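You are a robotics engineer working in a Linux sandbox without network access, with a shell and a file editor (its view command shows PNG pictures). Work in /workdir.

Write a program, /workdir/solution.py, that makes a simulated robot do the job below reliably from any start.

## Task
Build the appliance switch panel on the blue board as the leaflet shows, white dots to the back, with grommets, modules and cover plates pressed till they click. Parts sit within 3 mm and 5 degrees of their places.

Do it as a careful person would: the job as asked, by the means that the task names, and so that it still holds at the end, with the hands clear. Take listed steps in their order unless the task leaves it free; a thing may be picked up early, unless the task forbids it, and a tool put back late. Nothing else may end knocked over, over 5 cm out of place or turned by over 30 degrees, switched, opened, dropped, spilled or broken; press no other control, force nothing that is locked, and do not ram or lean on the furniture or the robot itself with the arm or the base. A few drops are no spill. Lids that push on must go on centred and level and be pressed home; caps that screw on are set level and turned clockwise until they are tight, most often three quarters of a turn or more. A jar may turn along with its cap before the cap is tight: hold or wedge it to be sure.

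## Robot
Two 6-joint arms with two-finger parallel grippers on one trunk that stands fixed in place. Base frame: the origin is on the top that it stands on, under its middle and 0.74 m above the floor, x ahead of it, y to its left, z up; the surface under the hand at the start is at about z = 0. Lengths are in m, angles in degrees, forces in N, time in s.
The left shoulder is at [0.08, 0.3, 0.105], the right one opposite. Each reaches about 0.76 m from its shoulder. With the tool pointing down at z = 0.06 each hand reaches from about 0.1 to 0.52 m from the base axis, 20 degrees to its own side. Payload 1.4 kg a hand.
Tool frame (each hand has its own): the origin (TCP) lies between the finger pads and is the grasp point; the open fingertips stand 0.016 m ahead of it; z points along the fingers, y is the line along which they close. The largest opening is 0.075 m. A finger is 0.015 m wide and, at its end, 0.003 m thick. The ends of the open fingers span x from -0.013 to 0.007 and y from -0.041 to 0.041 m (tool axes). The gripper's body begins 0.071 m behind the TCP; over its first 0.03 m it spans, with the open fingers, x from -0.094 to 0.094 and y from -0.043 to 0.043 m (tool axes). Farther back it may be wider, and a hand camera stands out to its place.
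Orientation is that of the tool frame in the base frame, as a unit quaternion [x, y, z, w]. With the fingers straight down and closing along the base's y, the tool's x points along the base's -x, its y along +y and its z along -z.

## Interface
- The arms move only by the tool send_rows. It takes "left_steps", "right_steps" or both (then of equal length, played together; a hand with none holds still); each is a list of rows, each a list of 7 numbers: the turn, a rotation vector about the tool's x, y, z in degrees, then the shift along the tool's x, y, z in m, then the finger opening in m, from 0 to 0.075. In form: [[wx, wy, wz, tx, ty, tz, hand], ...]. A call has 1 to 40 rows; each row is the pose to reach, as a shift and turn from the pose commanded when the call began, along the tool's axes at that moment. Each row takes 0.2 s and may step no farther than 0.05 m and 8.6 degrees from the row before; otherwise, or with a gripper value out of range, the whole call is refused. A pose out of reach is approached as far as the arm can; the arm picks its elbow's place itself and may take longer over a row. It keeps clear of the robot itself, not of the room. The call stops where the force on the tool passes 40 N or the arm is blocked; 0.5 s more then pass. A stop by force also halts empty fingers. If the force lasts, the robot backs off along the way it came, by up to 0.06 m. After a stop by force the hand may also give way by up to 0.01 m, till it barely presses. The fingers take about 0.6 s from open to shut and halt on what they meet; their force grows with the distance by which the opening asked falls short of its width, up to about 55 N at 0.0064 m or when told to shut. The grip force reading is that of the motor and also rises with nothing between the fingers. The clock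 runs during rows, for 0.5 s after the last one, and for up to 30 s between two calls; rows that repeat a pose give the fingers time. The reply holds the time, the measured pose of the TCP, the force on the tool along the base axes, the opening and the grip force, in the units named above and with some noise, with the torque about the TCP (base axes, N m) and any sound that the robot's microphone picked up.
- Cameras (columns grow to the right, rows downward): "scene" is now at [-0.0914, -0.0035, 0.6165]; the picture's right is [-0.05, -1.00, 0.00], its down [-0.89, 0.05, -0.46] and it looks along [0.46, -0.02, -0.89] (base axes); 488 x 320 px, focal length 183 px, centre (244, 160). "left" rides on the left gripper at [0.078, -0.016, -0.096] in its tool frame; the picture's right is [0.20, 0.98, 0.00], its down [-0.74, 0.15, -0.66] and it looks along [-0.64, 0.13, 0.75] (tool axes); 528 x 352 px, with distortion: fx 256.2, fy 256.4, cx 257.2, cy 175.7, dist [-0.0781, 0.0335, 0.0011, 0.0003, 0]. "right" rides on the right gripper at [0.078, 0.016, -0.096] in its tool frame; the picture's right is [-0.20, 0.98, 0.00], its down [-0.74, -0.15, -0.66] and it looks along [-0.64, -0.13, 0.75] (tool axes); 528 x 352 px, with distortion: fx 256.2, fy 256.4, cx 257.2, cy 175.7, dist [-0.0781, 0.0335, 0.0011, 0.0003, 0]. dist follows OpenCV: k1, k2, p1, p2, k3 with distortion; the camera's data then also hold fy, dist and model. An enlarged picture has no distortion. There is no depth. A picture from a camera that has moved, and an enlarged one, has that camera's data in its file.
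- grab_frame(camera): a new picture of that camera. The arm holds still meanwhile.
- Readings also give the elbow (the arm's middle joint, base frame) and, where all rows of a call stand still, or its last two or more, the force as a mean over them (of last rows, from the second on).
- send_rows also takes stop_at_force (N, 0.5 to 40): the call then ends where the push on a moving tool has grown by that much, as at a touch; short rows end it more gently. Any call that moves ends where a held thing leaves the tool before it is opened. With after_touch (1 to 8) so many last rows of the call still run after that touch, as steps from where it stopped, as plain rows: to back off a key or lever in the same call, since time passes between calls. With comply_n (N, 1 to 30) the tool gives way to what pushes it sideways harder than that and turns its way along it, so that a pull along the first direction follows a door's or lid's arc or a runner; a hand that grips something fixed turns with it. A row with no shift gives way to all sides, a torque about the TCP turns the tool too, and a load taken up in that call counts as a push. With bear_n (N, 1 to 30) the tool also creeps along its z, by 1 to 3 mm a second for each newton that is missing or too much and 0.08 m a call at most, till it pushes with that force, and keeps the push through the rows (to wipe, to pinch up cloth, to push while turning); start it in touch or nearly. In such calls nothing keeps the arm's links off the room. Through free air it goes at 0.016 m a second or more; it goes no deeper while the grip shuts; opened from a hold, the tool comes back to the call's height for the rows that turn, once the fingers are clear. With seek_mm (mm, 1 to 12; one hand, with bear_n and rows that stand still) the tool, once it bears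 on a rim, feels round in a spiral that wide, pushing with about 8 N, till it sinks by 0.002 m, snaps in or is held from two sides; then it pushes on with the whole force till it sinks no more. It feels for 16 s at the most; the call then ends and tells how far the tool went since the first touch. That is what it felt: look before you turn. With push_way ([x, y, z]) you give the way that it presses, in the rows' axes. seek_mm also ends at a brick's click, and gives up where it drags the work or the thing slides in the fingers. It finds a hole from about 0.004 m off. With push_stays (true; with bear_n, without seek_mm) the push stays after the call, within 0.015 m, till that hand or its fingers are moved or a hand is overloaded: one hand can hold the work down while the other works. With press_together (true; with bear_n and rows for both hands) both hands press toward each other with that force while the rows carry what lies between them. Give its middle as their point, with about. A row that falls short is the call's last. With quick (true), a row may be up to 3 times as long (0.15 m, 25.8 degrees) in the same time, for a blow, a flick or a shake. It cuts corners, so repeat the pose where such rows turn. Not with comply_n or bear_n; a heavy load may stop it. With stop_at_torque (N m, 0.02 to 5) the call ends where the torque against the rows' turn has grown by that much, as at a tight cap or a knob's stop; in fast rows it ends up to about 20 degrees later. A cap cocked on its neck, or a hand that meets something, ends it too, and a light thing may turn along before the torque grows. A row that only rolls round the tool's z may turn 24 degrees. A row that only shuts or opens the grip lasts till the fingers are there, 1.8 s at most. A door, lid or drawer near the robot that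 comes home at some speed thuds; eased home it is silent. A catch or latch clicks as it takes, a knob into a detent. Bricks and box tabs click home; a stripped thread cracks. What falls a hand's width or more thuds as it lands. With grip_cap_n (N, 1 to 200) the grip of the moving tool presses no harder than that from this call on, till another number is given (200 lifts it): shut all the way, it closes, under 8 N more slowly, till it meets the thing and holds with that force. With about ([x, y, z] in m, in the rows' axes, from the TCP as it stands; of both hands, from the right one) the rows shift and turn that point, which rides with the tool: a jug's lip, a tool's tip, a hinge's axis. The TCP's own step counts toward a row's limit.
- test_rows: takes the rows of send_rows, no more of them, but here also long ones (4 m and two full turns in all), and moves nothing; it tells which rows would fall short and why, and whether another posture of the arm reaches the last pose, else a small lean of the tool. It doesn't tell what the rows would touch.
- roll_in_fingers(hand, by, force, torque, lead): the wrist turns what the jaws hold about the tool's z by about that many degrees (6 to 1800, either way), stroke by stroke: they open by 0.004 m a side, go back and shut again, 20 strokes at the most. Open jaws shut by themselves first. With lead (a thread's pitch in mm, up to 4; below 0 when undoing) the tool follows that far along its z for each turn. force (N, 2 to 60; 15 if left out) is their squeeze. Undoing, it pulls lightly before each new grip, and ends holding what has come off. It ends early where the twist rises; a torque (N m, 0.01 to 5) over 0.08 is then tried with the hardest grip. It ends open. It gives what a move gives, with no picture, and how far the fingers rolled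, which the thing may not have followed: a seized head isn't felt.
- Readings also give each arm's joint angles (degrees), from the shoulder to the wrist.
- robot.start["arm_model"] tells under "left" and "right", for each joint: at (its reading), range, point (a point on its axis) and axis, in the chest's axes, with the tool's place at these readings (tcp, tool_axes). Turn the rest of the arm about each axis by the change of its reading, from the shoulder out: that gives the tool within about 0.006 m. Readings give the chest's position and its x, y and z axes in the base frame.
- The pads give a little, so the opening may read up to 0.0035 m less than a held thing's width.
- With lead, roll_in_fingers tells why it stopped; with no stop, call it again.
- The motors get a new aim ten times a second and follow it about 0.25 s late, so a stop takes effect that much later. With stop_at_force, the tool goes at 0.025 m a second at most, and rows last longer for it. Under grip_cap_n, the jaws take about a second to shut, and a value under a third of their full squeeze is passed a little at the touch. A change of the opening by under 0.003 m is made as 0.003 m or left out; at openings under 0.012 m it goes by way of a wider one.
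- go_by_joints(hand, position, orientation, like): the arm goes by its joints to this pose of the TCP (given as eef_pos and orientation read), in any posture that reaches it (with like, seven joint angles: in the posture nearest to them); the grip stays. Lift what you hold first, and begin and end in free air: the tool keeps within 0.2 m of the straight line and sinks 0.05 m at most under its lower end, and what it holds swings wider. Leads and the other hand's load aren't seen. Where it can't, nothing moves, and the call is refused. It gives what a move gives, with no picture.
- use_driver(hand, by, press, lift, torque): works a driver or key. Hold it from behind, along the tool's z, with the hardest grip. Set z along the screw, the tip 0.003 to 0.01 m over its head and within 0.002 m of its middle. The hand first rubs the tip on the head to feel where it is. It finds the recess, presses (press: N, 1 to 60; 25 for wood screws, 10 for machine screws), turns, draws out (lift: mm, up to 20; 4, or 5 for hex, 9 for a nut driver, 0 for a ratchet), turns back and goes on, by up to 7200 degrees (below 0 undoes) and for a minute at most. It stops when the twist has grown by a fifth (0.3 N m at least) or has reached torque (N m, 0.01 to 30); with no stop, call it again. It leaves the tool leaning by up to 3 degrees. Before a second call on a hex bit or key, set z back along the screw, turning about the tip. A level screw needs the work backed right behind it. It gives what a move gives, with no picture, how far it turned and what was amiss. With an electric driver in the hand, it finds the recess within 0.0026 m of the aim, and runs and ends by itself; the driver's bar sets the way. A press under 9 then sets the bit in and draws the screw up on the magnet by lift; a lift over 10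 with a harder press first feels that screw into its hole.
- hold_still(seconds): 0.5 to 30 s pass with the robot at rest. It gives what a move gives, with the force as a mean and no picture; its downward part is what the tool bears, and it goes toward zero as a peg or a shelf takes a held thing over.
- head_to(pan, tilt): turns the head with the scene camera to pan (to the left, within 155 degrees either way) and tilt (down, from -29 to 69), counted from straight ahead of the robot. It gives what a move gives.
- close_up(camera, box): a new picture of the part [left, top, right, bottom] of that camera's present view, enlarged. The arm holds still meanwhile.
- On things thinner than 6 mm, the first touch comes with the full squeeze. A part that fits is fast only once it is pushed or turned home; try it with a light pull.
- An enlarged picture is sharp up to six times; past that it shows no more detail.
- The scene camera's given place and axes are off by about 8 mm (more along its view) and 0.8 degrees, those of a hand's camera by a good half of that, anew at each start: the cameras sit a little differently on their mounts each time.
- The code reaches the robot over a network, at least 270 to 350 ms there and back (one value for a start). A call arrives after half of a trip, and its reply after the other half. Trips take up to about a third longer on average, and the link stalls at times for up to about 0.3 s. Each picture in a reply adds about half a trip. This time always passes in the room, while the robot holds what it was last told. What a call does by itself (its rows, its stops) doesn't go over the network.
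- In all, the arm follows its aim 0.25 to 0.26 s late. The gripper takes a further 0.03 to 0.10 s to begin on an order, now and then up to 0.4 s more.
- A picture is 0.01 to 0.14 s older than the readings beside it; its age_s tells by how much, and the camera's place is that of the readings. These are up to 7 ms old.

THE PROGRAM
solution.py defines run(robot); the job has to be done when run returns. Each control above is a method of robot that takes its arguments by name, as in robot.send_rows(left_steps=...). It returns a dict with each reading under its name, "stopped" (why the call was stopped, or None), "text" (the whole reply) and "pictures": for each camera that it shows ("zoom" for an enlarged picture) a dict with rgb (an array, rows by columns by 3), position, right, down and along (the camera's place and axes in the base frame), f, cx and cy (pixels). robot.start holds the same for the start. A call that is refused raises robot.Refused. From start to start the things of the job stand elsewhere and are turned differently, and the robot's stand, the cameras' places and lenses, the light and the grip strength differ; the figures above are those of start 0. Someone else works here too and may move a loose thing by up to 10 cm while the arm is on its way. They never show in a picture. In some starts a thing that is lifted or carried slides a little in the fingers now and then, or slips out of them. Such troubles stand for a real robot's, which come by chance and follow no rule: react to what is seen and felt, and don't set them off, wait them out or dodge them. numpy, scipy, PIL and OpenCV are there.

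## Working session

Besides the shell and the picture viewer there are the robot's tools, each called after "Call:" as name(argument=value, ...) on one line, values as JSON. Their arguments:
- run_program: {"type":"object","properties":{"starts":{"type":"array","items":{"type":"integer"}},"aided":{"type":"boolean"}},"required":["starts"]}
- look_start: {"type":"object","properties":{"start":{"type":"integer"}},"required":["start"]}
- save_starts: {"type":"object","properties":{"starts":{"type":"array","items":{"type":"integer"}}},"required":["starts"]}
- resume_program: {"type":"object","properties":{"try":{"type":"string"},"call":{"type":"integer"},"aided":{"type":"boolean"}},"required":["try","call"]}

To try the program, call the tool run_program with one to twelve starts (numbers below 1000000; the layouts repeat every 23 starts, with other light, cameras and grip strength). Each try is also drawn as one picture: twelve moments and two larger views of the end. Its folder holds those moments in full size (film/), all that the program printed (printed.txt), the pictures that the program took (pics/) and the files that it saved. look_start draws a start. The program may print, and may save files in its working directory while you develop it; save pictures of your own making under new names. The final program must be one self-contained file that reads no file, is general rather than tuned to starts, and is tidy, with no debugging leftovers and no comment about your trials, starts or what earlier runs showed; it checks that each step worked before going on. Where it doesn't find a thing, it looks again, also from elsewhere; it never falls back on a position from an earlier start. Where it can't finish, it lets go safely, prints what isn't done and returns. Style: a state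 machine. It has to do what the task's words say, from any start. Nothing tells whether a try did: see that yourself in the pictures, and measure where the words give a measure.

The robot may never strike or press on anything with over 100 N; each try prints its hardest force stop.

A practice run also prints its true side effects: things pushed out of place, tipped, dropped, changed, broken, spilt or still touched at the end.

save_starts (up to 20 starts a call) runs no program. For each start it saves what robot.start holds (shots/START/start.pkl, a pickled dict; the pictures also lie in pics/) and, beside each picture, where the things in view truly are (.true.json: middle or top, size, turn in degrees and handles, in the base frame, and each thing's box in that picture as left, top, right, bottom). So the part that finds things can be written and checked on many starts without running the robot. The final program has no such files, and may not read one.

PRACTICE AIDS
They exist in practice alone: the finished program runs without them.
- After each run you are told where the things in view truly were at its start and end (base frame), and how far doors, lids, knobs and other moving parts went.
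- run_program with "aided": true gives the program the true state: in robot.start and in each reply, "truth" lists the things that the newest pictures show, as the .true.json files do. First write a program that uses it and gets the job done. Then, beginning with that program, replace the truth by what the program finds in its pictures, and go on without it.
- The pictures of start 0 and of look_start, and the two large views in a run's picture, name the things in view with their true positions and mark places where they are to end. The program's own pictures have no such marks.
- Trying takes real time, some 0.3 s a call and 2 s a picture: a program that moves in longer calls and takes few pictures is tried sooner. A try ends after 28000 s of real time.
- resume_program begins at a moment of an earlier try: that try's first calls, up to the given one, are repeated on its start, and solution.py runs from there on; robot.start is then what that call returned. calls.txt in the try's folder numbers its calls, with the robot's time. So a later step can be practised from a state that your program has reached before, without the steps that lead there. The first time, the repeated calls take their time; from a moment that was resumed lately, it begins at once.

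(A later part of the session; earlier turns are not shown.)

Call:
run_program(starts=[0,1,3,5,6,13,14,17])

```text
start 0: the program ran to its end; ended at 318 s after 367 calls; force stops 0; side effects: none; picture: runs/025_start0/film.png
truly, at the start (base frame, m): blue mounting board middle [0.323, -0.138, 0.033], turned -93.0 degrees; grid yoke middle [0.131, 0.005, 0.004], turned -109.0 degrees; grid yoke middle [0.287, 0.116, 0.004], turned -114.0 degrees; brown fuse carrier middle [0.158, -0.27, 0.011], turned -90.0 degrees; black fuse carrier middle [0.151, -0.201, 0.011], turned -94.0 degrees; red fuse carrier middle [0.227, -0.284, 0.011], turned -89.0 degrees; brass cover plate middle [0.406, 0.078, 0.008], turned -84.0 degrees; cable grommet middle [0.5, -0.19, 0.008], turned -88.0 degrees; brass cover plate middle [0.496, 0.121, 0.008], turned -90.0 degrees; red switch module middle [0.401, -0.344, 0.019], turned -95.0 degrees; green switch module middle [0.293, -0.283, 0.019], turned -110.0 degrees; blue switch module middle [0.475, -0.418, 0.019], turned -118.0 degrees; yellow switch module middle [0.286, -0.397, 0.019], turned -88.0 degrees; grey blank module middle [0.405, -0.278, 0.018], turned -84.0 degrees; white fuse module middle [0.336, -0.347, 0.018], turned -92.0 degrees; white fuse module middle [0.373, -0.428, 0.018], turned -101.0 degrees
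truly, at the end (base frame, m): blue mounting board middle [0.323, -0.138, 0.033], turned -93.0 degrees; grid yoke middle [0.131, 0.005, 0.004], turned -109.0 degrees; grid yoke middle [0.287, 0.116, 0.004], turned -114.0 degrees; brown fuse carrier middle [0.158, -0.27, 0.011], turned -90.0 degrees; black fuse carrier middle [0.151, -0.201, 0.011], turned -94.0 degrees; red fuse carrier middle [0.227, -0.284, 0.011], turned -89.0 degrees; brass cover plate middle [0.406, 0.078, 0.008], turned -84.0 degrees; cable grommet middle [0.363, -0.14, 0.026], turned -117.0 degrees; brass cover plate middle [0.496, 0.121, 0.008], turned -90.0 degrees; red switch module middle [0.401, -0.344, 0.019], turned -95.0 degrees; green switch module middle [0.293, -0.283, 0.019], turned -110.0 degrees; blue switch module middle [0.475, -0.418, 0.019], turned -118.0 degrees; yellow switch module middle [0.286, -0.397, 0.019], turned -88.0 degrees; grey blank module middle [0.405, -0.278, 0.018], turned -84.0 degrees; white fuse module middle [0.336, -0.347, 0.018], turned -92.0 degrees; white fuse module middle [0.373, -0.428, 0.018], turned -101.0 degrees
fitted 1 calls 367

start 1: the program ran to its end; ended at 1306 s after 776 calls; force stops 0; side effects: none; picture: runs/025_start1/film.png
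truly, at the start (base frame, m): blue mounting board middle [0.371, -0.151, 0.033], turned -90.0 degrees; grid yoke middle [0.163, 0.058, 0.004], turned -78.0 degrees; grid yoke middle [0.284, 0.059, 0.004], turned -100.0 degrees; black fuse carrier middle [0.144, -0.175, 0.011], turned -111.0 degrees; red fuse carrier middle [0.145, -0.282, 0.011], turned -113.0 degrees; brass cover plate middle [0.406, 0.07, 0.008], turned -85.0 degrees; cable grommet middle [0.432, -0.286, 0.008], turned -83.0 degrees; brass cover plate middle [0.512, 0.117, 0.008], turned -88.0 degrees; red switch module middle [0.388, -0.343, 0.019], turned -91.0 degrees; green switch module middle [0.223, -0.221, 0.019], turned -89.0 degrees; blue switch module middle [0.455, -0.333, 0.019], turned -101.0 degrees; yellow switch module middle [0.3, -0.385, 0.019], turned -94.0 degrees; grey blank module middle [0.369, -0.293, 0.018], turned -94.0 degrees; white fuse module middle [0.304, -0.294, 0.018], turned -100.0 degrees; white fuse module middle [0.379, -0.398, 0.018], turned -81.0 degrees; white fuse module middle [0.358, -0.484, 0.018], turned -65.0 degrees
truly, at the end (base frame, m): blue mounting board middle [0.37, -0.151, 0.033], turned -90.0 degrees; grid yoke middle [0.41, -0.151, 0.06], turned -91.0 degrees; brown fuse carrier middle [0.33, -0.137, 0.078], turned -91.0 degrees; black fuse carrier middle [0.33, -0.165, 0.078], turned -91.0 degrees; red fuse carrier middle [0.33, -0.192, 0.078], turned -91.0 degrees; brass cover plate middle [0.41, -0.152, 0.064], turned -91.0 degrees; brass cover plate middle [0.33, -0.151, 0.064], turned -90.0 degrees; red switch module middle [0.411, -0.11, 0.063], turned -90.0 degrees; green switch module middle [0.41, -0.138, 0.063], turned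 -89.0 degrees; blue switch module middle [0.41, -0.166, 0.063], turned -90.0 degrees; yellow switch module middle [0.41, -0.194, 0.063], turned -91.0 degrees; grey blank module middle [0.331, -0.109, 0.062], turned -91.0 degrees; white fuse module middle [0.33, -0.137, 0.062], turned -91.0 degrees; white fuse module middle [0.33, -0.165, 0.062], turned -91.0 degrees; white fuse module middle [0.33, -0.193, 0.062], turned -91.0 degrees; walnut parquet block middle [0.23, 0.3, 0.009], turned -90.0 degrees
fitted 17 calls 776

start 3: the program ran to its end; ended at 308 s after 135 calls; force stops 0; side effects: none; picture: runs/025_start3/film.png
truly, at the start (base frame, m): blue mounting board middle [0.339, -0.136, 0.033], turned -88.0 degrees; grid yoke middle [0.104, -0.018, 0.004], turned -108.0 degrees; grid yoke middle [0.264, 0.082, 0.004], turned -86.0 degrees; black fuse carrier middle [0.175, -0.161, 0.011], turned -104.0 degrees; red fuse carrier middle [0.217, -0.317, 0.011], turned -113.0 degrees; brass cover plate middle [0.398, 0.078, 0.008], turned -86.0 degrees; cable grommet middle [0.404, -0.278, 0.008], turned -113.0 degrees; brass cover plate middle [0.488, 0.093, 0.008], turned -85.0 degrees; red switch module middle [0.477, -0.339, 0.019], turned -65.0 degrees; green switch module middle [0.322, -0.271, 0.019], turned -96.0 degrees; blue switch module middle [0.501, -0.414, 0.019], turned -61.0 degrees; yellow switch module middle [0.319, -0.392, 0.019], turned -114.0 degrees; grey blank module middle [0.391, -0.325, 0.018], turned -88.0 degrees; white fuse module middle [0.298, -0.321, 0.018], turned -75.0 degrees; white fuse module middle [0.406, -0.377, 0.018], turned -109.0 degrees; white fuse module middle [0.335, -0.442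, 0.018], turned -89.0 degrees
truly, at the end (base frame, m): blue mounting board middle [0.339, -0.136, 0.033], turned -88.0 degrees; grid yoke middle [0.104, -0.018, 0.004], turned -108.0 degrees; grid yoke middle [0.264, 0.082, 0.004], turned -86.0 degrees; brown fuse carrier middle [0.235, -0.387, 0.011], turned -55.0 degrees; black fuse carrier middle [0.175, -0.161, 0.011], turned -104.0 degrees; red fuse carrier middle [0.217, -0.317, 0.011], turned -113.0 degrees; cable grommet middle [0.379, -0.134, 0.026], turned 18.0 degrees; brass cover plate middle [0.398, 0.078, 0.008], turned -86.0 degrees; cable grommet middle [0.299, -0.137, 0.026], turned -20.0 degrees; brass cover plate middle [0.488, 0.093, 0.008], turned -85.0 degrees; red switch module middle [0.477, -0.339, 0.019], turned -65.0 degrees; green switch module middle [0.322, -0.271, 0.019], turned -96.0 degrees; blue switch module middle [0.501, -0.414, 0.019], turned -61.0 degrees; yellow switch module middle [0.319, -0.392, 0.019], turned -114.0 degrees; grey blank module middle [0.391, -0.325, 0.018], turned -88.0 degrees; white fuse module middle [0.298, -0.321, 0.018], turned -75.0 degrees
fitted 2 calls 135

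start 5: the program ran to its end; ended at 425 s after 353 calls; force stops 0; side effects: none; picture: runs/025_start5/film.png
truly, at the start (base frame, m): blue mounting board middle [0.359, -0.126, 0.033], turned -89.0 degrees; grid yoke middle [0.135, 0.02, 0.004], turned -92.0 degrees; grid yoke middle [0.263, 0.066, 0.004], turned -89.0 degrees; black fuse carrier middle [0.142, -0.175, 0.011], turned -86.0 degrees; red fuse carrier middle [0.243, -0.334, 0.011], turned -118.0 degrees; cable grommet middle [0.125, -0.442, 0.008], turned -82.0 degrees; brass cover plate middle [0.396, 0.08, 0.008], turned -81.0 degrees; cable grommet middle [0.454, -0.292, 0.008], turned -62.0 degrees; brass cover plate middle [0.518, 0.082, 0.008], turned -109.0 degrees; red switch module middle [0.375, -0.338, 0.019], turned -108.0 degrees; green switch module middle [0.302, -0.269, 0.019], turned -102.0 degrees; blue switch module middle [0.291, -0.501, 0.019], turned -71.0 degrees; yellow switch module middle [0.29, -0.395, 0.019], turned -75.0 degrees; grey blank module middle [0.395, -0.276, 0.018], turned -82.0 degrees; white fuse module middle [0.311, -0.317, 0.018], turned -95.0 degrees; white fuse module middle [0.386, -0.421, 0.018], turned -109.0 degrees
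truly, at the end (base frame, m): blue mounting board middle [0.359, -0.126, 0.033], turned -89.0 degrees; grid yoke middle [0.135, 0.02, 0.004], turned -92.0 degrees; grid yoke middle [0.263, 0.066, 0.004], turned -89.0 degrees; brown fuse carrier middle [0.143, -0.372, 0.011], turned -97.0 degrees; black fuse carrier middle [0.142, -0.175, 0.011], turned -86.0 degrees; red fuse carrier middle [0.243, -0.334, 0.011], turned -118.0 degrees; brass cover plate middle [0.396, 0.08, 0.008], turned -81.0 degrees; cable grommet middle [0.454, -0.292, 0.008], turned -62.0 degrees; brass cover plate middle [0.518, 0.082, 0.008], turned -109.0 degrees; red switch module middle [0.375, -0.338, 0.019], turned -108.0 degrees; green switch module middle [0.302, -0.269, 0.019], turned -102.0 degrees; blue switch module middle [0.291, -0.501, 0.019], turned -71.0 degrees; yellow switch module middle [0.29, -0.395, 0.019], turned -75.0 degrees; grey blank module middle [0.395, -0.276, 0.018], turned -82.0 degrees; white fuse module middle [0.311, -0.317, 0.018], turned -95.0 degrees; white fuse module middle [0.386, -0.421, 0.018], turned -109.0 degrees
fitted 0 calls 353

start 6: the program ran to its end; ended at 386 s after 558 calls; force stops 0; side effects: none; picture: runs/025_start6/film.png
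truly, at the start (base frame, m): blue mounting board middle [0.35, -0.135, 0.033], turned -98.0 degrees; grid yoke middle [0.132, -0.037, 0.004], turned -92.0 degrees; grid yoke middle [0.251, 0.099, 0.004], turned -75.0 degrees; black fuse carrier middle [0.148, -0.177, 0.011], turned -105.0 degrees; red fuse carrier middle [0.235, -0.285, 0.011], turned -115.0 degrees; cable grommet middle [0.204, -0.355, 0.008], turned -117.0 degrees; brass cover plate middle [0.392, 0.122, 0.008], turned -95.0 degrees; cable grommet middle [0.504, -0.255, 0.008], turned -102.0 degrees; brass cover plate middle [0.478, 0.117, 0.008], turned -93.0 degrees; red switch module middle [0.431, -0.339, 0.019], turned -81.0 degrees; green switch module middle [0.315, -0.296, 0.019], turned -93.0 degrees; blue switch module middle [0.478, -0.446, 0.019], turned -65.0 degrees; yellow switch module middle [0.306, -0.408, 0.019], turned -85.0 degrees; grey blank module middle [0.404, -0.292, 0.018], turned -87.0 degrees; white fuse module middle [0.305, -0.35, 0.018], turned -102.0 degrees; white fuse module middle [0.388, -0.432, 0.018], turned -100.0 degrees
truly, at the end (base frame, m): blue mounting board middle [0.35, -0.135, 0.033], turned -98.0 degrees; grid yoke middle [0.132, -0.037, 0.004], turned -92.0 degrees; grid yoke middle [0.251, 0.099, 0.004], turned -75.0 degrees; black fuse carrier middle [0.148, -0.177, 0.011], turned -105.0 degrees; red fuse carrier middle [0.235, -0.285, 0.011], turned -115.0 degrees; cable grommet middle [0.244, -0.423, 0.008], turned -27.0 degrees; brass cover plate middle [0.392, 0.122, 0.008], turned -95.0 degrees; cable grommet middle [0.504, -0.255, 0.008], turned -102.0 degrees; brass cover plate middle [0.478, 0.117, 0.008], turned -93.0 degrees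; red switch module middle [0.431, -0.339, 0.019], turned -81.0 degrees; green switch module middle [0.315, -0.296, 0.019], turned -93.0 degrees; blue switch module middle [0.478, -0.446, 0.019], turned -65.0 degrees; yellow switch module middle [0.306, -0.408, 0.019], turned -85.0 degrees; grey blank module middle [0.404, -0.292, 0.018], turned -87.0 degrees; white fuse module middle [0.305, -0.35, 0.018], turned -102.0 degrees; white fuse module middle [0.388, -0.432, 0.018], turned -100.0 degrees
fitted 0 calls 558

start 13: the program ran to its end; ended at 1306 s after 812 calls; force stops 0; side effects: none; picture: runs/025_start13/film.png
truly, at the start (base frame, m): blue mounting board middle [0.317, -0.135, 0.033], turned -90.0 degrees; grid yoke middle [0.209, 0.1, 0.004], turned -98.0 degrees; grid yoke middle [0.31, 0.103, 0.004], turned -89.0 degrees; black fuse carrier middle [0.107, -0.158, 0.011], turned -100.0 degrees; cable grommet middle [0.136, -0.431, 0.008], turned -73.0 degrees; brass cover plate middle [0.388, 0.074, 0.008], turned -94.0 degrees; cable grommet middle [0.463, -0.283, 0.008], turned -107.0 degrees; brass cover plate middle [0.563, 0.065, 0.008], turned -103.0 degrees; red switch module middle [0.444, -0.36, 0.019], turned -86.0 degrees; green switch module middle [0.288, -0.276, 0.019], turned -88.0 degrees; yellow switch module middle [0.309, -0.401, 0.019], turned -88.0 degrees; grey blank module middle [0.38, -0.278, 0.018], turned -96.0 degrees; white fuse module middle [0.368, -0.333, 0.018], turned -85.0 degrees; white fuse module middle [0.371, -0.411, 0.018], turned -117.0 degrees; white fuse module middle [0.306, -0.333, 0.018], turned -69.0 degrees; oak parquet block middle [0.37, 0.3, 0.009], turned -90.0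 degrees
truly, at the end (base frame, m): blue mounting board middle [0.317, -0.135, 0.033], turned -90.0 degrees; grid yoke middle [0.356, -0.136, 0.06], turned -90.0 degrees; grid yoke middle [0.277, -0.135, 0.06], turned -90.0 degrees; brown fuse carrier middle [0.277, -0.122, 0.078], turned -89.0 degrees; black fuse carrier middle [0.277, -0.15, 0.078], turned -89.0 degrees; brass cover plate middle [0.454, 0.028, 0.008], turned -65.0 degrees; brass cover plate middle [0.563, 0.065, 0.008], turned -103.0 degrees; red switch module middle [0.357, -0.094, 0.063], turned -90.0 degrees; grey blank module middle [0.277, -0.093, 0.062], turned -90.0 degrees; white fuse module middle [0.277, -0.149, 0.062], turned -90.0 degrees; white fuse module middle [0.276, -0.177, 0.062], turned -89.0 degrees; white fuse module middle [0.277, -0.121, 0.062], turned -90.0 degrees; walnut parquet block middle [0.23, 0.3, 0.009], turned -90.0 degrees; black sample frame middle [0.326, 0.54, 0.018], turned -90.0 degrees; walnut parquet block middle [0.3, 0.3, 0.009], turned -90.0 degrees; oak parquet block middle [0.44, 0.3, 0.009], turned -90.0 degrees
fitted 15 calls 811

start 14: the program crashed; ended at 1256 s after 743 calls; force stops 0; side effects: none; picture: runs/025_start14/film.png
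truly, at the start (base frame, m): blue mounting board middle [0.325, -0.143, 0.033], turned -88.0 degrees; grid yoke middle [0.152, 0.004, 0.004], turned -98.0 degrees; grid yoke middle [0.289, 0.09, 0.004], turned -115.0 degrees; brown fuse carrier middle [0.306, -0.441, 0.011], turned -98.0 degrees; black fuse carrier middle [0.134, -0.239, 0.011], turned -64.0 degrees; red fuse carrier middle [0.172, -0.331, 0.011], turned -65.0 degrees; cable grommet middle [0.139, -0.452, 0.008], turned -62.0 degrees; brass cover plate middle [0.414, 0.102, 0.008], turned -90.0 degrees; cable grommet middle [0.504, -0.171, 0.008], turned -59.0 degrees; brass cover plate middle [0.496, 0.08, 0.008], turned -85.0 degrees; red switch module middle [0.446, -0.356, 0.019], turned -56.0 degrees; green switch module middle [0.301, -0.284, 0.019], turned -86.0 degrees; blue switch module middle [0.431, -0.446, 0.019], turned -94.0 degrees; yellow switch module middle [0.294, -0.386, 0.019], turned -95.0 degrees; grey blank module middle [0.398, -0.3, 0.018], turned -92.0 degrees; white fuse module middle [0.33, -0.333, 0.018], turned -98.0 degrees
truly, at the end (base frame, m): blue mounting board middle [0.325, -0.143, 0.033], turned -88.0 degrees; grid yoke middle [0.286, -0.144, 0.06], turned -88.0 degrees; brass cover plate middle [0.365, -0.142, 0.064], turned -89.0 degrees; brass cover plate middle [0.496, 0.08, 0.008], turned -85.0 degrees; red switch module middle [0.364, -0.1, 0.063], turned -89.0 degrees; grey blank module middle [0.284, -0.102, 0.062], turned -89.0 degrees; white fuse module middle [0.285, -0.13, 0.062], turned -89.0 degrees; switch panel leaflet middle [0.645, -0.123, 0.133], turned -90.0 degrees; walnut parquet block middle [0.23, 0.3, 0.009], turned -90.0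 degrees; black sample frame middle [0.326, 0.54, 0.018], turned -90.0 degrees; walnut parquet block middle [0.3, 0.3, 0.009], turned -90.0 degrees; oak parquet block middle [0.44, 0.3, 0.009], turned -90.0 degrees; walnut parquet block middle [0.51, 0.3, 0.009], turned -90.0 degrees; oak parquet block middle [0.37, 0.3, 0.009], turned -90.0 degrees; walnut parquet block middle [0.505, 0.54, 0.009], turned -90.0 degrees
Traceback (most recent call last):
  File "solution.py", line 1592, in run
    _trace(J,robot); J.run(state); _print('fitted',len(J.fitted),'calls',len(robot.log))
                     ~~~~~^^^^^^^
  File "solution.py", line 1213, in run
    state = getattr(self, state.name.lower())()
  File "solution.py", line 1576, in w
    r=f()
  File "solution.py", line 1367, in approach
    self.world.confirm(arm.snap(part.corners), part)
                       ~~~~~~~~^^^^^^^^^^^^^^
  File "solution.py", line 838, in snap
    self.note(camera_reading(picture) @ inv(self.mount))
    ~~~~~~~~~^^^^^^^^^^^^^^^^^^^^^^^^^^^^^^^^^^^^^^^^^^^
  File "solution.py", line 733, in note
    moved = joints - linkage.joints
            ~~~~~~~^~~~~~~~~~~~~~~~
TypeError: unsupported operand type(s) for -: 'NoneType' and 'float'

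start 17: the program ran to its end; ended at 1497 s after 813 calls; force stops 0; side effects: none; picture: runs/025_start17/film.png
truly, at the start (base frame, m): blue mounting board middle [0.346, -0.088, 0.033], turned -86.0 degrees; grid yoke middle [0.171, 0.109, 0.004], turned -106.0 degrees; grid yoke middle [0.277, 0.162, 0.004], turned -101.0 degrees; brown fuse carrier middle [0.286, -0.374, 0.011], turned -109.0 degrees; black fuse carrier middle [0.208, -0.24, 0.011], turned -67.0 degrees; red fuse carrier middle [0.119, -0.201, 0.011], turned -80.0 degrees; brass cover plate middle [0.392, 0.16, 0.008], turned -91.0 degrees; cable grommet middle [0.453, -0.241, 0.008], turned -99.0 degrees; brass cover plate middle [0.487, 0.134, 0.008], turned -91.0 degrees; red switch module middle [0.404, -0.298, 0.019], turned -68.0 degrees; green switch module middle [0.296, -0.242, 0.019], turned -80.0 degrees; yellow switch module middle [0.179, -0.299, 0.019], turned -119.0 degrees; grey blank module middle [0.372, -0.237, 0.018], turned -109.0 degrees; white fuse module middle [0.308, -0.302, 0.018], turned -83.0 degrees; white fuse module middle [0.43, -0.375, 0.018], turned -98.0 degrees; white fuse module middle [0.364, -0.404, 0.018], turned -109.0 degrees
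truly, at the end (base frame, m): blue mounting board middle [0.346, -0.088, 0.033], turned -86.0 degrees; grid yoke middle [0.386, -0.086, 0.06], turned -86.0 degrees; grid yoke middle [0.306, -0.091, 0.06], turned -86.0 degrees; brown fuse carrier middle [0.286, -0.374, 0.011], turned -109.0 degrees; black fuse carrier middle [0.208, -0.24, 0.011], turned -67.0 degrees; red fuse carrier middle [0.119, -0.201, 0.011], turned -80.0 degrees; brass cover plate middle [0.392, 0.16, 0.008], turned -91.0 degrees; brass cover plate middle [0.487, 0.134, 0.008], turned -91.0 degrees; red switch module middle [0.383, -0.044, 0.063], turned -86.0 degrees; green switch module middle [0.385, -0.072, 0.063], turned -86.0 degrees; blue switch module middle [0.387, -0.1, 0.063], turned -86.0 degrees; yellow switch module middle [0.389, -0.128, 0.063], turned -86.0 degrees; grey blank module middle [0.303, -0.049, 0.062], turned -86.0 degrees; white fuse module middle [0.305, -0.077, 0.062], turned -86.0 degrees; white fuse module middle [0.307, -0.105, 0.062], turned -86.0 degrees; white fuse module middle [0.431, -0.231, 0.013], turned -101.0 degrees
fitted 11 calls 813
```

```bash
cd /workdir/dev; for n in 0 3 5 6; do echo "=== $n"; python3 brief.py 025:$n | cut -c1-900; done
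```

```text
=== 0
 0:pre 2:sea
82 black grommet at [ 494. -189. -0.] side 119 c(o25 x0.5 z0.2 r1) 100:ali... 107:ins (0.1 0.0 0.9) SNAP F15 <CHOOSE: no black grommet is in reach> 159:rec 160:sea <CHOOSE: no black grommet is in reach> 200:rec 201:sea <CHOOSE: no black grommet is in reach> 241:rec 242:sea <CHOOSE: no black grommet is in reach> 282:rec 283:sea <CHOOSE: no black grommet is in reach> 323:rec 324:sea <CHOOSE: no black grommet is in reach> 364:rec 365:sea 365:giv 365:fin
=== 3
 0:pre 2:sea
49 black grommet at [ 287. -499. -0.] c(o25 x-0.1 z-0.6 r0) 62:ali.... 71:ins (0.1 -0.2 1.0) SNAP F26
87 black grommet at [ 400. -281. -0.] c(o24 x0.1 z0.1 r0) 101:ali... 109:ins (-0.4 0.3 0.7) SNAP F27
127 steel yoke at [102. -16. -0.] side -90 RELAY <APPROACH: there is no free way> 127:rec 128:sea
128 steel yoke at [102. -16. -0.] side -90 RELAY <APPROACH: there is no free way> 128:rec 129:sea
129 steel yoke at [102. -16. -0.] side -90 RELAY <APPROACH: there is no free way> 129:rec 130:sea
130 steel yoke at [102. -16. -0.] side -90 RELAY <APPROACH: there is no free way> 130:rec 131:sea
131 steel yoke at [102. -16. -0.] side -90 RELAY <APPROACH: there is no free way> 131:rec 132:sea
132 steel yoke at [102. -16. -0.] side -90 RELAY <APPROACH: there is no free way> 132:rec 133:sea 133:giv 133:fin
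=== 5
 0:pre 2:sea <SEARCH: there is no free way> 56:rec 57:sea <SEARCH: there is no free way> 80:rec 81:sea <SEARCH: there is no free way> 105:rec 106:sea <SEARCH: there is no free way> 130:rec 131:sea <SEARCH: there is no free way> 154:rec 155:sea <SEARCH: there is no free way> 179:rec 180:sea <SEARCH: there is no free way> 204:rec 205:sea <SEARCH: there is no free way> 228:rec 229:sea <SEARCH: there is no free way> 253:rec 254:sea <SEARCH: there is no free way> 278:rec 279:sea <SEARCH: there is no free way> 302:rec 303:sea <SEARCH: there is no free way> 326:rec 327:sea <SEARCH: there is no free way> 351:rec 351:giv 351:fin
=== 6
 0:pre 2:sea
41 black grommet at [ 202. -353. 0.] side -149 c(o26 x-0.1 z-0.4 r0) <CARRY: there is no free way> 136:rec 137:sea c(o26 x0.0 z0.0 r0) <CARRY: there is no free way> 217:rec 218:sea c(o26 x0.0 z0.0 r0) <CARRY: there is no free way> 298:rec 299:sea c(o26 x0.0 z0.0 r0) <CARRY: there is no free way> 379:rec 380:sea c(o25 x0.0 z0.0 r0) <CARRY: there is no free way> 460:rec 461:sea c(o25 x0.0 z0.0 r0) <CARRY: there is no free way> 541:rec 542:sea 542:giv c(o25 x0.0 z0.0 r0) 544:set 556:fin
```

```bash
cd /workdir/dev; for n in 13 14 17 1; do echo "=== $n"; python3 brief.py 025:$n | cut -c1-700; done; grep -h missing ../runs/025_start0/trace.txt | sort | uniq -c;  grep -h missing ../runs/025_start5/trace.txt | sort | uniq -c
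```

```text
=== 13
 0:pre 2:sea
44 black grommet at [ 133. -431. -0.] c(o25 x0.9 z-0.6 r0) 57:ali... 65:ins (-0.2 -0.4 1.4) SNAP F18
78 black grommet at [ 460. -281. -0.] c(o24 x1.3 z-1.3 r0) 100:ali... 110:ins (-0.3 -0.1 1.2) SNAP F22
126 steel yoke at [208. 102. -0.] c(o50 x-0.9 z1.5 r1) 140:ali... 147:ins (-0.4 -0.3 0.3) F6 (-0.4 -0.4 0.1)
158 steel yoke at [301. 103. -0.] lean 6 c(o50 x-0.0 z0.6 r0) 171:ali.... 181:ins (-0.7 0.3 0.0) F6 (-0.6 0.3 -0.1)
192 red switch at [ 441. -357. -0.] c(o35 x0.9 z-0.2 r0) 203:ali.... 214:ins (0.1 0.2 1.2) SNAP F23
230 green switch at [ 284. -275. 0.] c(o35 x0.8 z0.1 r0) 242:ali.... 256:ins (-0.1 0.4 1.2) SNAP F24 <>> 272 stopped in row 3 (right hand): the held thing left the tool>
273 blue switch at [ 292. -492. 0.] side 180 c(o35 x-1.1 z-0.3 r1) 284:ali... 292:ins (-0.2 0.3 1.4) SNAP F18
309 yellow switch at [ 307. -399. 0.] c(o35 x-0.0 z0.2 r1) 324:ali.... 333:ins (-0.2 0.2 1.7) SNAP F23
350 grey blank at [ 376. -275. -0.] c(o35 x-0.1 z0.1 r0) 370:ali... 376:ins (-0.1 0.0 1.2) SNAP F24
394 white fuse at [ 302. -331. 0.] c(o35 x-0.5 z-0.5 r1) 406:ali... 415:ins (-0.2 -0.1 1.6) SNAP F22
431 white fuse at [ 364. -331. -0.] c(o35 x0.4 z-0.4 r0) 445:ali... 450:ins (-0.1 0.6 1.5) SNAP F18
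466 white fuse at [ 369. -409. 0.] c(o35 x-0.7 z0.2 r0) 482:ali..... 495:ins (-0.4 -0.3 1.7) SNAP F17
514 brown carrier at [ 142. -386. -0.] side 180 lean 19 <APPROACH: the brown carrier is not where it was> 518:rec 519:sea
535 brown carrier at [ 135. -301. -0.] side 180 lean 29 RELAY c(o28 x-0.8 z0.1 r0) <>> 547 OOR: row 1 (row 1: the arm would meet the robot's body; short by 0.016 m and 0.0 degrees)> <CARRY: the arm was stopped on its way (None)> 548:rec 549:sea c(o28 x0.0 z0.0 r0) <>> 553 OOR: row 1 (row 1: the arm would meet the robot's body; short by 0.016 m and 0.0 degrees)> <CARRY: the arm was stopped on its way (None)> 554:rec 555:sea c(o28 x0.0 z0.0 r0) 560:set 569:sea
569 brown carrier at [ 270. -360. 0.] c(o28 x-0.2 z-0.8 r0) 600:ali.... 613:ins (-0.5 -0.2 0.2) F6 (-0.1 -0.1 0.1)
625 black carrier at [ 104. -160. -0.] lean 10 c(o28 x-0.1 z-0.5 r0) 638:ali.... 649:ins (-0.6 0.8 0.2) F5 (0.1 0.2 0.1)
660 red carrier at [ 221. -374. 0.] c(o28 x-0.5 z-0.6 r1) 675:ali.... 684:ins (-0.5 -0.1 0.3) F6 (-0.2 -0.0 0.0)
696 brass cover at [386. 75. -0.] lean 11 c(o58 x-0.4 z-1.6 r2) 714:ali..... 728:ins (0.0 -2.3 4.9) <INSERT: the brass cover has jammed> 736:rec 737:sea c(o58 x0.0 z0.0 r0) 738:ali... 747:ins (-0.2 -1.1 5.3) <INSERT: the brass cover has jammed> 753:rec 754:sea c(o58 x0.0 z0.0 r0) 755:ali..... 773:ins (-2.9 -0.1 13.9) <INSERT: the brass cover has jammed> 778:rec 779:sea <CHOOSE: there is no place for the brass cover> 782:rec 783:sea <CHOOSE: there is no place for the brass cover> 786:rec 787:sea <CHOOSE: there is no place for the brass cover> 790:rec 791:sea 791:giv c(o58 x0.0 z0.0 r0) 792:set 811:fin <FINISH: 0.0815 is not a number from 0 to 0.075>
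=== 14
 0:pre 2:sea
44 black grommet at [ 127. -454. 0.] c(o24 x-0.1 z-0.3 r0) 58:ali.... 69:ins (0.5 -0.1 1.2) SNAP F15
82 black grommet at [ 494. -173. -0.] side 119 c(o26 x0.3 z-0.2 r0) 98:ali..... 116:ins (-0.2 0.5 1.2) SNAP F23
132 steel yoke at [142. 4. -0.] c(o50 x-1.0 z-0.3 r0) 145:ali..... 157:ins (0.5 0.7 0.3) F6 (0.4 0.5 0.2)
168 steel yoke at [280. 90. -0.] c(o50 x-1.4 z-0.3 r0) 180:ali... 186:ins (-0.5 -0.1 0.5) F6 (-0.4 -0.1 0.1)
196 red switch at [ 434. -359. -0.] side 180 lean 10 c(o41 x-0.5 z-0.6 r1) 215:ali... 221:ins (-0.0 0.1 1.8) SNAP F20
236 green switch at [ 290. -286. 0.] c(o35 x0.0 z0.0 r0) 251:ali... 261:ins (0.1 0.1 1.2) SNAP F25
277 blue switch at [ 419. -448. 0.] <APPROACH: the blue switch is not where it was> 280:rec 281:sea
288 blue switch at [ 489. -473. 0.] c(o33 x0.0 z0.0 r0) 301:set 308:sea
308 blue switch at [ 488. -479. 0.] c(o35 x0.4 z1.1 r0) 323:ali.... 330:ins (0.1 -0.1 1.5) SNAP F17
345 yellow switch at [ 284. -388. 0.] c(o38 x1.1 z-0.1 r2) 357:ali... 364:ins (-0.2 -0.4 1.6) SNAP F24
380 grey blank at [ 388. -302. -0.] c(o35 x-0.3 z1.1 r1) 391:ali. c(o35 x0.0 z0.0 r0) 393:set 405:sea
405 grey blank at [271. 1. 0.] c(o41 x-1.0 z-0.6 r1) 421:ali... 426:ins (0.1 0.5 1.1) SNAP F19
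443 white fuse at [ 320. -336. -0.] c(o41 x-0.0 z-0.9 r0) 454:ali... 462:ins (0.0 0.0 1.2) SNAP F18
477 white fuse at [ 294. -491. -0.] side 180 lean 10 c(o40 x-0.8 z-0.5 r1) 493:ali... 498:ins (-0.2 0.2 1.9) SNAP F16
511 white fuse at [ 352. -404. 0.] c(o35 x0.0 z0.0 r0) 530:ali..... 543:ins (-0.1 0.5 1.2) SNAP F25
561 brown carrier at [ 296. -444. -0.] c(o28 x-0.6 z-0.2 r0) 577:ali... 582:ins (0.2 0.5 0.8) F4 (0.1 0.5 0.3)
601 black carrier at [ 124. -242. -0.] side -90 lean 19 RELAY c(o18 x0.0 z-0.9 r0) <>> 614 stopped in row 4 (right hand): the held thing left the tool> <CARRY: the arm was stopped on its way (stopped in row 4 (right hand): the held thing left the tool)> 615:rec <RECOVER: the black carrier has slipped out> 616:sea
625 black carrier at [ 138. -248. -0.] side 180 lean 19 c(o28 x-0.3 z-0.4 r1) 639:ali... 644:ins (0.0 -0.0 1.4) F6 (-0.3 0.2 0.5)
656 red carrier at [ 162. -334. -0.] side 180 c(o28 x-0.2 z0.5 r0) 672:ali... 677:ins (-0.4 0.2 0.6) F5 (-0.3 -0.2 0.2)
687 brass cover at [405. 100. -0.] lean 18 <APPROACH: the hand cannot reach its place> 690:rec 691:sea
691 brass cover at [408. 105. 0.] lean 18 c(o58 x0.0 z0.0 r0) 712:ali.... 725:ins (-0.1 0.1 0.6) SNAP F12
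737 brass cover at [488. 78. -0.] side -90 lean 18 RELAY
=== 17
 0:pre 2:sea <SEARCH: there is no free way> 95:rec 96:sea <SEARCH: there is no free way> 123:rec 124:sea
138 black grommet at [ 217. -386. 0.] c(o26 x-0.2 z0.2 r0) 153:ali.... 166:ins (0.5 -0.2 1.5) SNAP F19
180 black grommet at [ 443. -259. 0.] c(o26 x-0.9 z-0.5 r0) 198:ali... 209:ins (0.1 0.3 1.0) SNAP F20
226 steel yoke at [181. 102. 0.] c(o49 x-0.6 z-0.3 r1) 242:ali... 247:ins (0.3 -0.3 0.1) F6 (0.2 -0.6 0.2)
258 steel yoke at [287. 153. -1.] lean 11 c(o49 x0.1 z-1.0 r0) 273:ali... 283:ins (0.6 -0.2 -0.0) F6 (0.3 -0.2 -0.2)
293 red switch at [ 391. -312. 0.] c(o35 x0.7 z-0.2 r0) 306:ali... 311:ins (0.2 0.3 1.7) SNAP F22
328 green switch at [ 285. -251. 0.] c(o35 x-0.3 z-0.4 r0) 341:ali.... 351:ins (-0.4 0.3 1.3) SNAP F24
368 blue switch at [ 248. -462. 0.] c(o35 x1.0 z0.5 r0) 379:ali... 384:ins (-0.4 0.3 1.0) SNAP F22
403 yellow switch at [ 167. -304. -0.] c(o41 x-0.4 z-1.4 r0) 416:ali... 422:ins (-0.3 -0.2 1.4) SNAP F21
440 grey blank at [ 362. -249. -0.] c(o35 x0.5 z0.1 r0) 454:ali... 460:ins (-0.5 0.5 1.4) SNAP F22
476 white fuse at [ 296. -312. 0.] c(o35 x0.6 z0.1 r0) 492:ali.... 504:ins (-0.5 0.2 1.5) SNAP F20 <>> 519 stopped in row 3 (right hand): the held thing left the tool>
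520 white fuse at [ 347. -416. 0.] lean 6 c(o35 x-0.7 z-0.4 r0) <>> 535 stopped in row 13 (right hand): the held thing left the tool> <CARRY: the arm was stopped on its way (stopped in row 13 (right hand): the held thing left the tool)> 536:rec <RECOVER: the white fuse has slipped out> 537:sea <SEARCH: there is no free way> 561:rec 562:sea <SEARCH: there is no free way> 587:rec 588:sea <missing ['white fuse']>
606 white fuse at [ 414. -389. 0.] lean 6 c(o35 x0.2 z-0.0 r0) 618:ali... 624:ins (-0.3 0.6 1.3) SNAP F22 <CHOOSE: no white fuse is in reach> 641:rec 642:sea <SEARCH: there is no free way> 667:rec 668:sea <missing ['white fuse']> <CHOOSE: no white fuse is in reach> 696:rec 697:sea <missing ['white fuse']> <CHOOSE: no white fuse is in reach> 724:rec 725:sea <missing ['white fuse']> <CHOOSE: no white fuse is in reach> 742:rec 743:sea <SEARCH: there is no free way> 767:rec 768:sea <missing ['white fuse']> <CHOOSE: no white fuse is in reach> 786:rec 787:sea <SEARCH: there is no free way> 811:rec 811:giv 811:fin
=== 1
 0:pre 2:sea
43 black grommet at [ 211. -396. 0.] c(o24 x-0.0 z-0.4 r0) 57:ali.... 65:ins (-0.2 -0.6 1.4) SNAP F26
81 black grommet at [ 437. -286. 0.] c(o26 x-0.2 z0.5 r0) 97:ali..... 109:ins (-0.1 0.0 1.2) SNAP F16
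122 steel yoke at [168. 59. -0.] c(o49 x-0.0 z-0.6 r1) 136:ali... 141:ins (-0.2 -0.6 0.3) F6 (-0.3 -0.6 0.2)
153 steel yoke at [289. 59. 0.] <APPROACH: the steel yoke is not where it was> 156:rec 157:sea
161 steel yoke at [313. 123. 0.] lean 11 c(o49 x-0.2 z-0.6 r0) 179:ali.... 192:ins (-0.2 -0.5 0.2) F7 (-0.1 -0.3 -0.0)
203 red switch at [ 393. -344. 0.] side 180 c(o41 x-0.1 z-1.0 r0) 215:ali... 220:ins (0.1 0.3 1.5) SNAP F19
237 green switch at [ 228. -221. -0.] side 180 c(o39 x-1.7 z-0.3 r2) 249:ali... 254:ins (-0.0 -0.2 1.1) SNAP F27
273 blue switch at [ 459. -335. 0.] c(o35 x1.1 z0.2 r0) 286:ali... 295:ins (-0.3 -0.2 1.4) SNAP F16 <>> 307 stopped in row 3 (right hand): the held thing left the tool>
308 yellow switch at [ 304. -386. 0.] c(o35 x0.5 z0.6 r1) 321:ali... 328:ins (-0.1 -0.1 1.3) SNAP F29
345 grey blank at [ 374. -294. -0.] c(o35 x0.0 z0.5 r1) 363:ali... 368:ins (-0.4 0.3 1.5) SNAP F24
383 white fuse at [ 309. -295. 0.] c(o35 x0.3 z0.3 r1) 396:ali... 401:ins (-0.3 0.5 1.5) SNAP F21
416 white fuse at [ 384. -399. 0.] c(o35 x-0.5 z0.6 r0) 432:ali... 438:ins (0.1 0.6 1.4) SNAP F26
455 white fuse at [ 362. -485. -0.] side 180 c(o35 x-0.4 z0.7 r1) 471:ali... 476:ins (-0.2 -0.2 2.2) SNAP F15
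492 brown carrier at [ 142. -397. -0.] side 180 lean 10 c(o28 x0.6 z0.1 r1) 507:ali... 515:ins (-0.4 -0.5 0.7) F5 (-0.5 -0.6 0.2)
526 black carrier at [ 150. -175. -0.] lean 10 c(o28 x0.4 z-0.4 r1) 538:ali... 543:ins (-0.0 0.2 0.7) F4 (-0.3 -0.1 -0.0)
570 red carrier at [ 151. -282. 0.] side -90 lean 19 RELAY c(o18 x0.0 z0.0 r0) 584:set 593:sea
593 red carrier at [ 271. -361. 0.] c(o28 x0.1 z-0.6 r0) 607:ali... 615:ins (-0.6 0.6 0.8) F4 (-0.5 0.5 0.2)
630 brass cover at [417. 68. -0.] lean 6 c(o59 x-0.2 z1.1 r0) 653:ali... 662:ins (-0.1 0.5 0.1) SNAP F16
675 brass cover at [524. 114. -0.] side -90 lean 29 RELAY <>> 675 stopped in row 4 (right hand): the held thing left the tool> <APPROACH: the arm was stopped on its way (stopped in row 4 (right hand): the held thing left the tool)> 676:rec 677:sea
677 brass cover at [524. 114. -0.] side -90 lean 29 RELAY <GRASP: the brass cover is not where it was> 697:rec 698:sea <missing ['brass cover']> c(o20 x0.0 z0.0 r0) 699:set 714:sea
718 brass cover at [362. 121. -0.] side 180 lean 10 c(o59 x-0.1 z-0.9 r0) 732:ali... 737:ins (0.7 0.3 11.0) <INSERT: the brass cover has jammed> 742:rec 743:sea c(o59 x0.0 z0.0 r0) 744:ali.... 751:ins (1.8 0.3 11.4) <INSERT: the brass cover has jammed> 756:rec 757:sea c(o59 x0.0 z0.0 r0) 758:ali... 763:ins (-0.6 -0.1 0.8) SNAP F11 774:fin
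      7    missing []
```

```bash
cd /workdir/dev; cat lg.py; python3 lg.py 025:17 526:538;  python3 lg.py 025:14 608:617
```

```text
from dbg import *
st,L=load(rundir(sys.argv[1]).split('/')[-1]); a,b=map(int,sys.argv[2].split(':'))
for i in range(a,b):
    n,k,r,tag=L[i]
    if 'right_eef_pos' not in r: continue
    s=k.get('right_steps'); o={x:y for x,y in k.items() if 'steps' not in x and x!='push_way'}
    print(i,tag,n,len(s) if s else '',(np.array(s[-1])*([1]*3+[1e3]*4)).round(1) if s else '',o or '','t%.1f'%r['clock'],np.array(r['right_eef_pos'])*1e3,'F',np.array(r['right_contact_force']),'o%.1f'%(r['right_opening']*1e3),'g',r['right_grip_force'],r['stopped'] or '')
if len(sys.argv)>3: print(L[int(sys.argv[3])][2]['text'],L[int(sys.argv[3])][2].keys())
526 approach send_rows 4 [ 0.2  0.2  0.3  0.2  1.5 20.4 47.6]  t915.2 [ 363.8 -410.5   44.8] F [0.  0.  0.6] o48.1 g 0.0 
527 approach send_rows 3 [-0.3  0.3 -0.2  0.   1.   2.  47.6]  t916.7 [ 363.5 -408.4   42.9] F [ 0.  -0.8  0.8] o48.1 g 0.1 
528 approach send_rows 3 [-0.1  0.   0.   1.6 -0.2 -0.  47.6]  t918.2 [ 363.1 -410.1   43.2] F [ 0.  -0.2  0. ] o48.1 g 0.1 
529 approach send_rows 3 [-0.1  0.   0.1  1.3  0.1  0.3 47.6]  t919.7 [ 362.9 -410.2   42.5] F [ 0.  -0.4 -0.4] o48.1 g 0.0 
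531 grasp send_rows 5 [ 0. -0.  0.  0. -0.  0.  0.]  t922.7 [ 362.6 -410.6   42.1] F [-1.1  0.3  0. ] o35.1 g 54.7 
532 grasp send_rows 3 [-0.  -0.  -0.  -1.3 -0.6 -9.9  0. ]  t924.2 [ 361.  -409.6   47.7] F [ 0.3  0.5 -1.2] o35.1 g 55.2 
533 grasp send_rows 3 [ 0.6 -0.1 -0.2 -1.  -2.1 -4.3  0. ]  t925.7 [ 362.1 -410.4   50.9] F [-0.6  0.1 -1. ] o35.1 g 54.7 
535 carry send_rows 22 [  -5.2   -3.7  -22.4 -279.9  168.6  -55.2    0. ]  t930.2 [ 374.6 -236.9  124.9] F [ 1.5 -0.1  1.5] o0.0 g 42.6 stopped in row 13 (right hand): the held thing left the tool; the commanded pose is now the measured one
536 recover send_rows 3 [ 0.  0. -0.  0. -0. -0.  0.]  t931.8 [ 374.7 -236.9  124.7] F [0.8 0.1 0.5] o0.0 g 42.5 
537 search send_rows 22 [ -31.1  -20.9  159.5  -54.3   41.2 -109.9    0. ]  t937.6 [ 336.  -193.4  239.6] F [-0.3  0.8 -1.2] o0.0 g 42.9 
608 approach send_rows 3 [-0.1  0.1 -0.1 -0.3 -0.5  1.9 22.5]  t1040.3 [ 133.5 -229.4   26.3] F [-0.1  0.1 -0.2] o22.1 g 0.0 
610 grasp send_rows 5 [-0. -0. -0. -0.  0.  0.  0.]  t1043.0 [ 133.5 -229.5   26.3] F [1.  0.3 2.3] o18.2 g 60.0 
611 grasp send_rows 3 [ 0.   0.   0.   3.2 -0.1 -9.5  0. ]  t1044.5 [ 133.7 -229.6   33.8] F [-0.2 -0.7 -1.5] o18.2 g 60.1 
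614 carry send_rows 21 [  -7.4    0.1   24.3 -131.7 -132.9  -49.1    0. ]  t1047.6 [ 152.2 -214.8   79.5] F [-1.9 -1.6  0.1] o0.0 g 45.4 stopped in row 4 (right hand): the held thing left the tool; the commanded pose is now the measured one
615 recover send_rows 3 [ 0. -0. -0.  0. -0. -0.  0.]  t1049.1 [ 152.5 -215.2   79.5] F [ 0.2 -0.2  0.8] o0.0 g 45.8 
```

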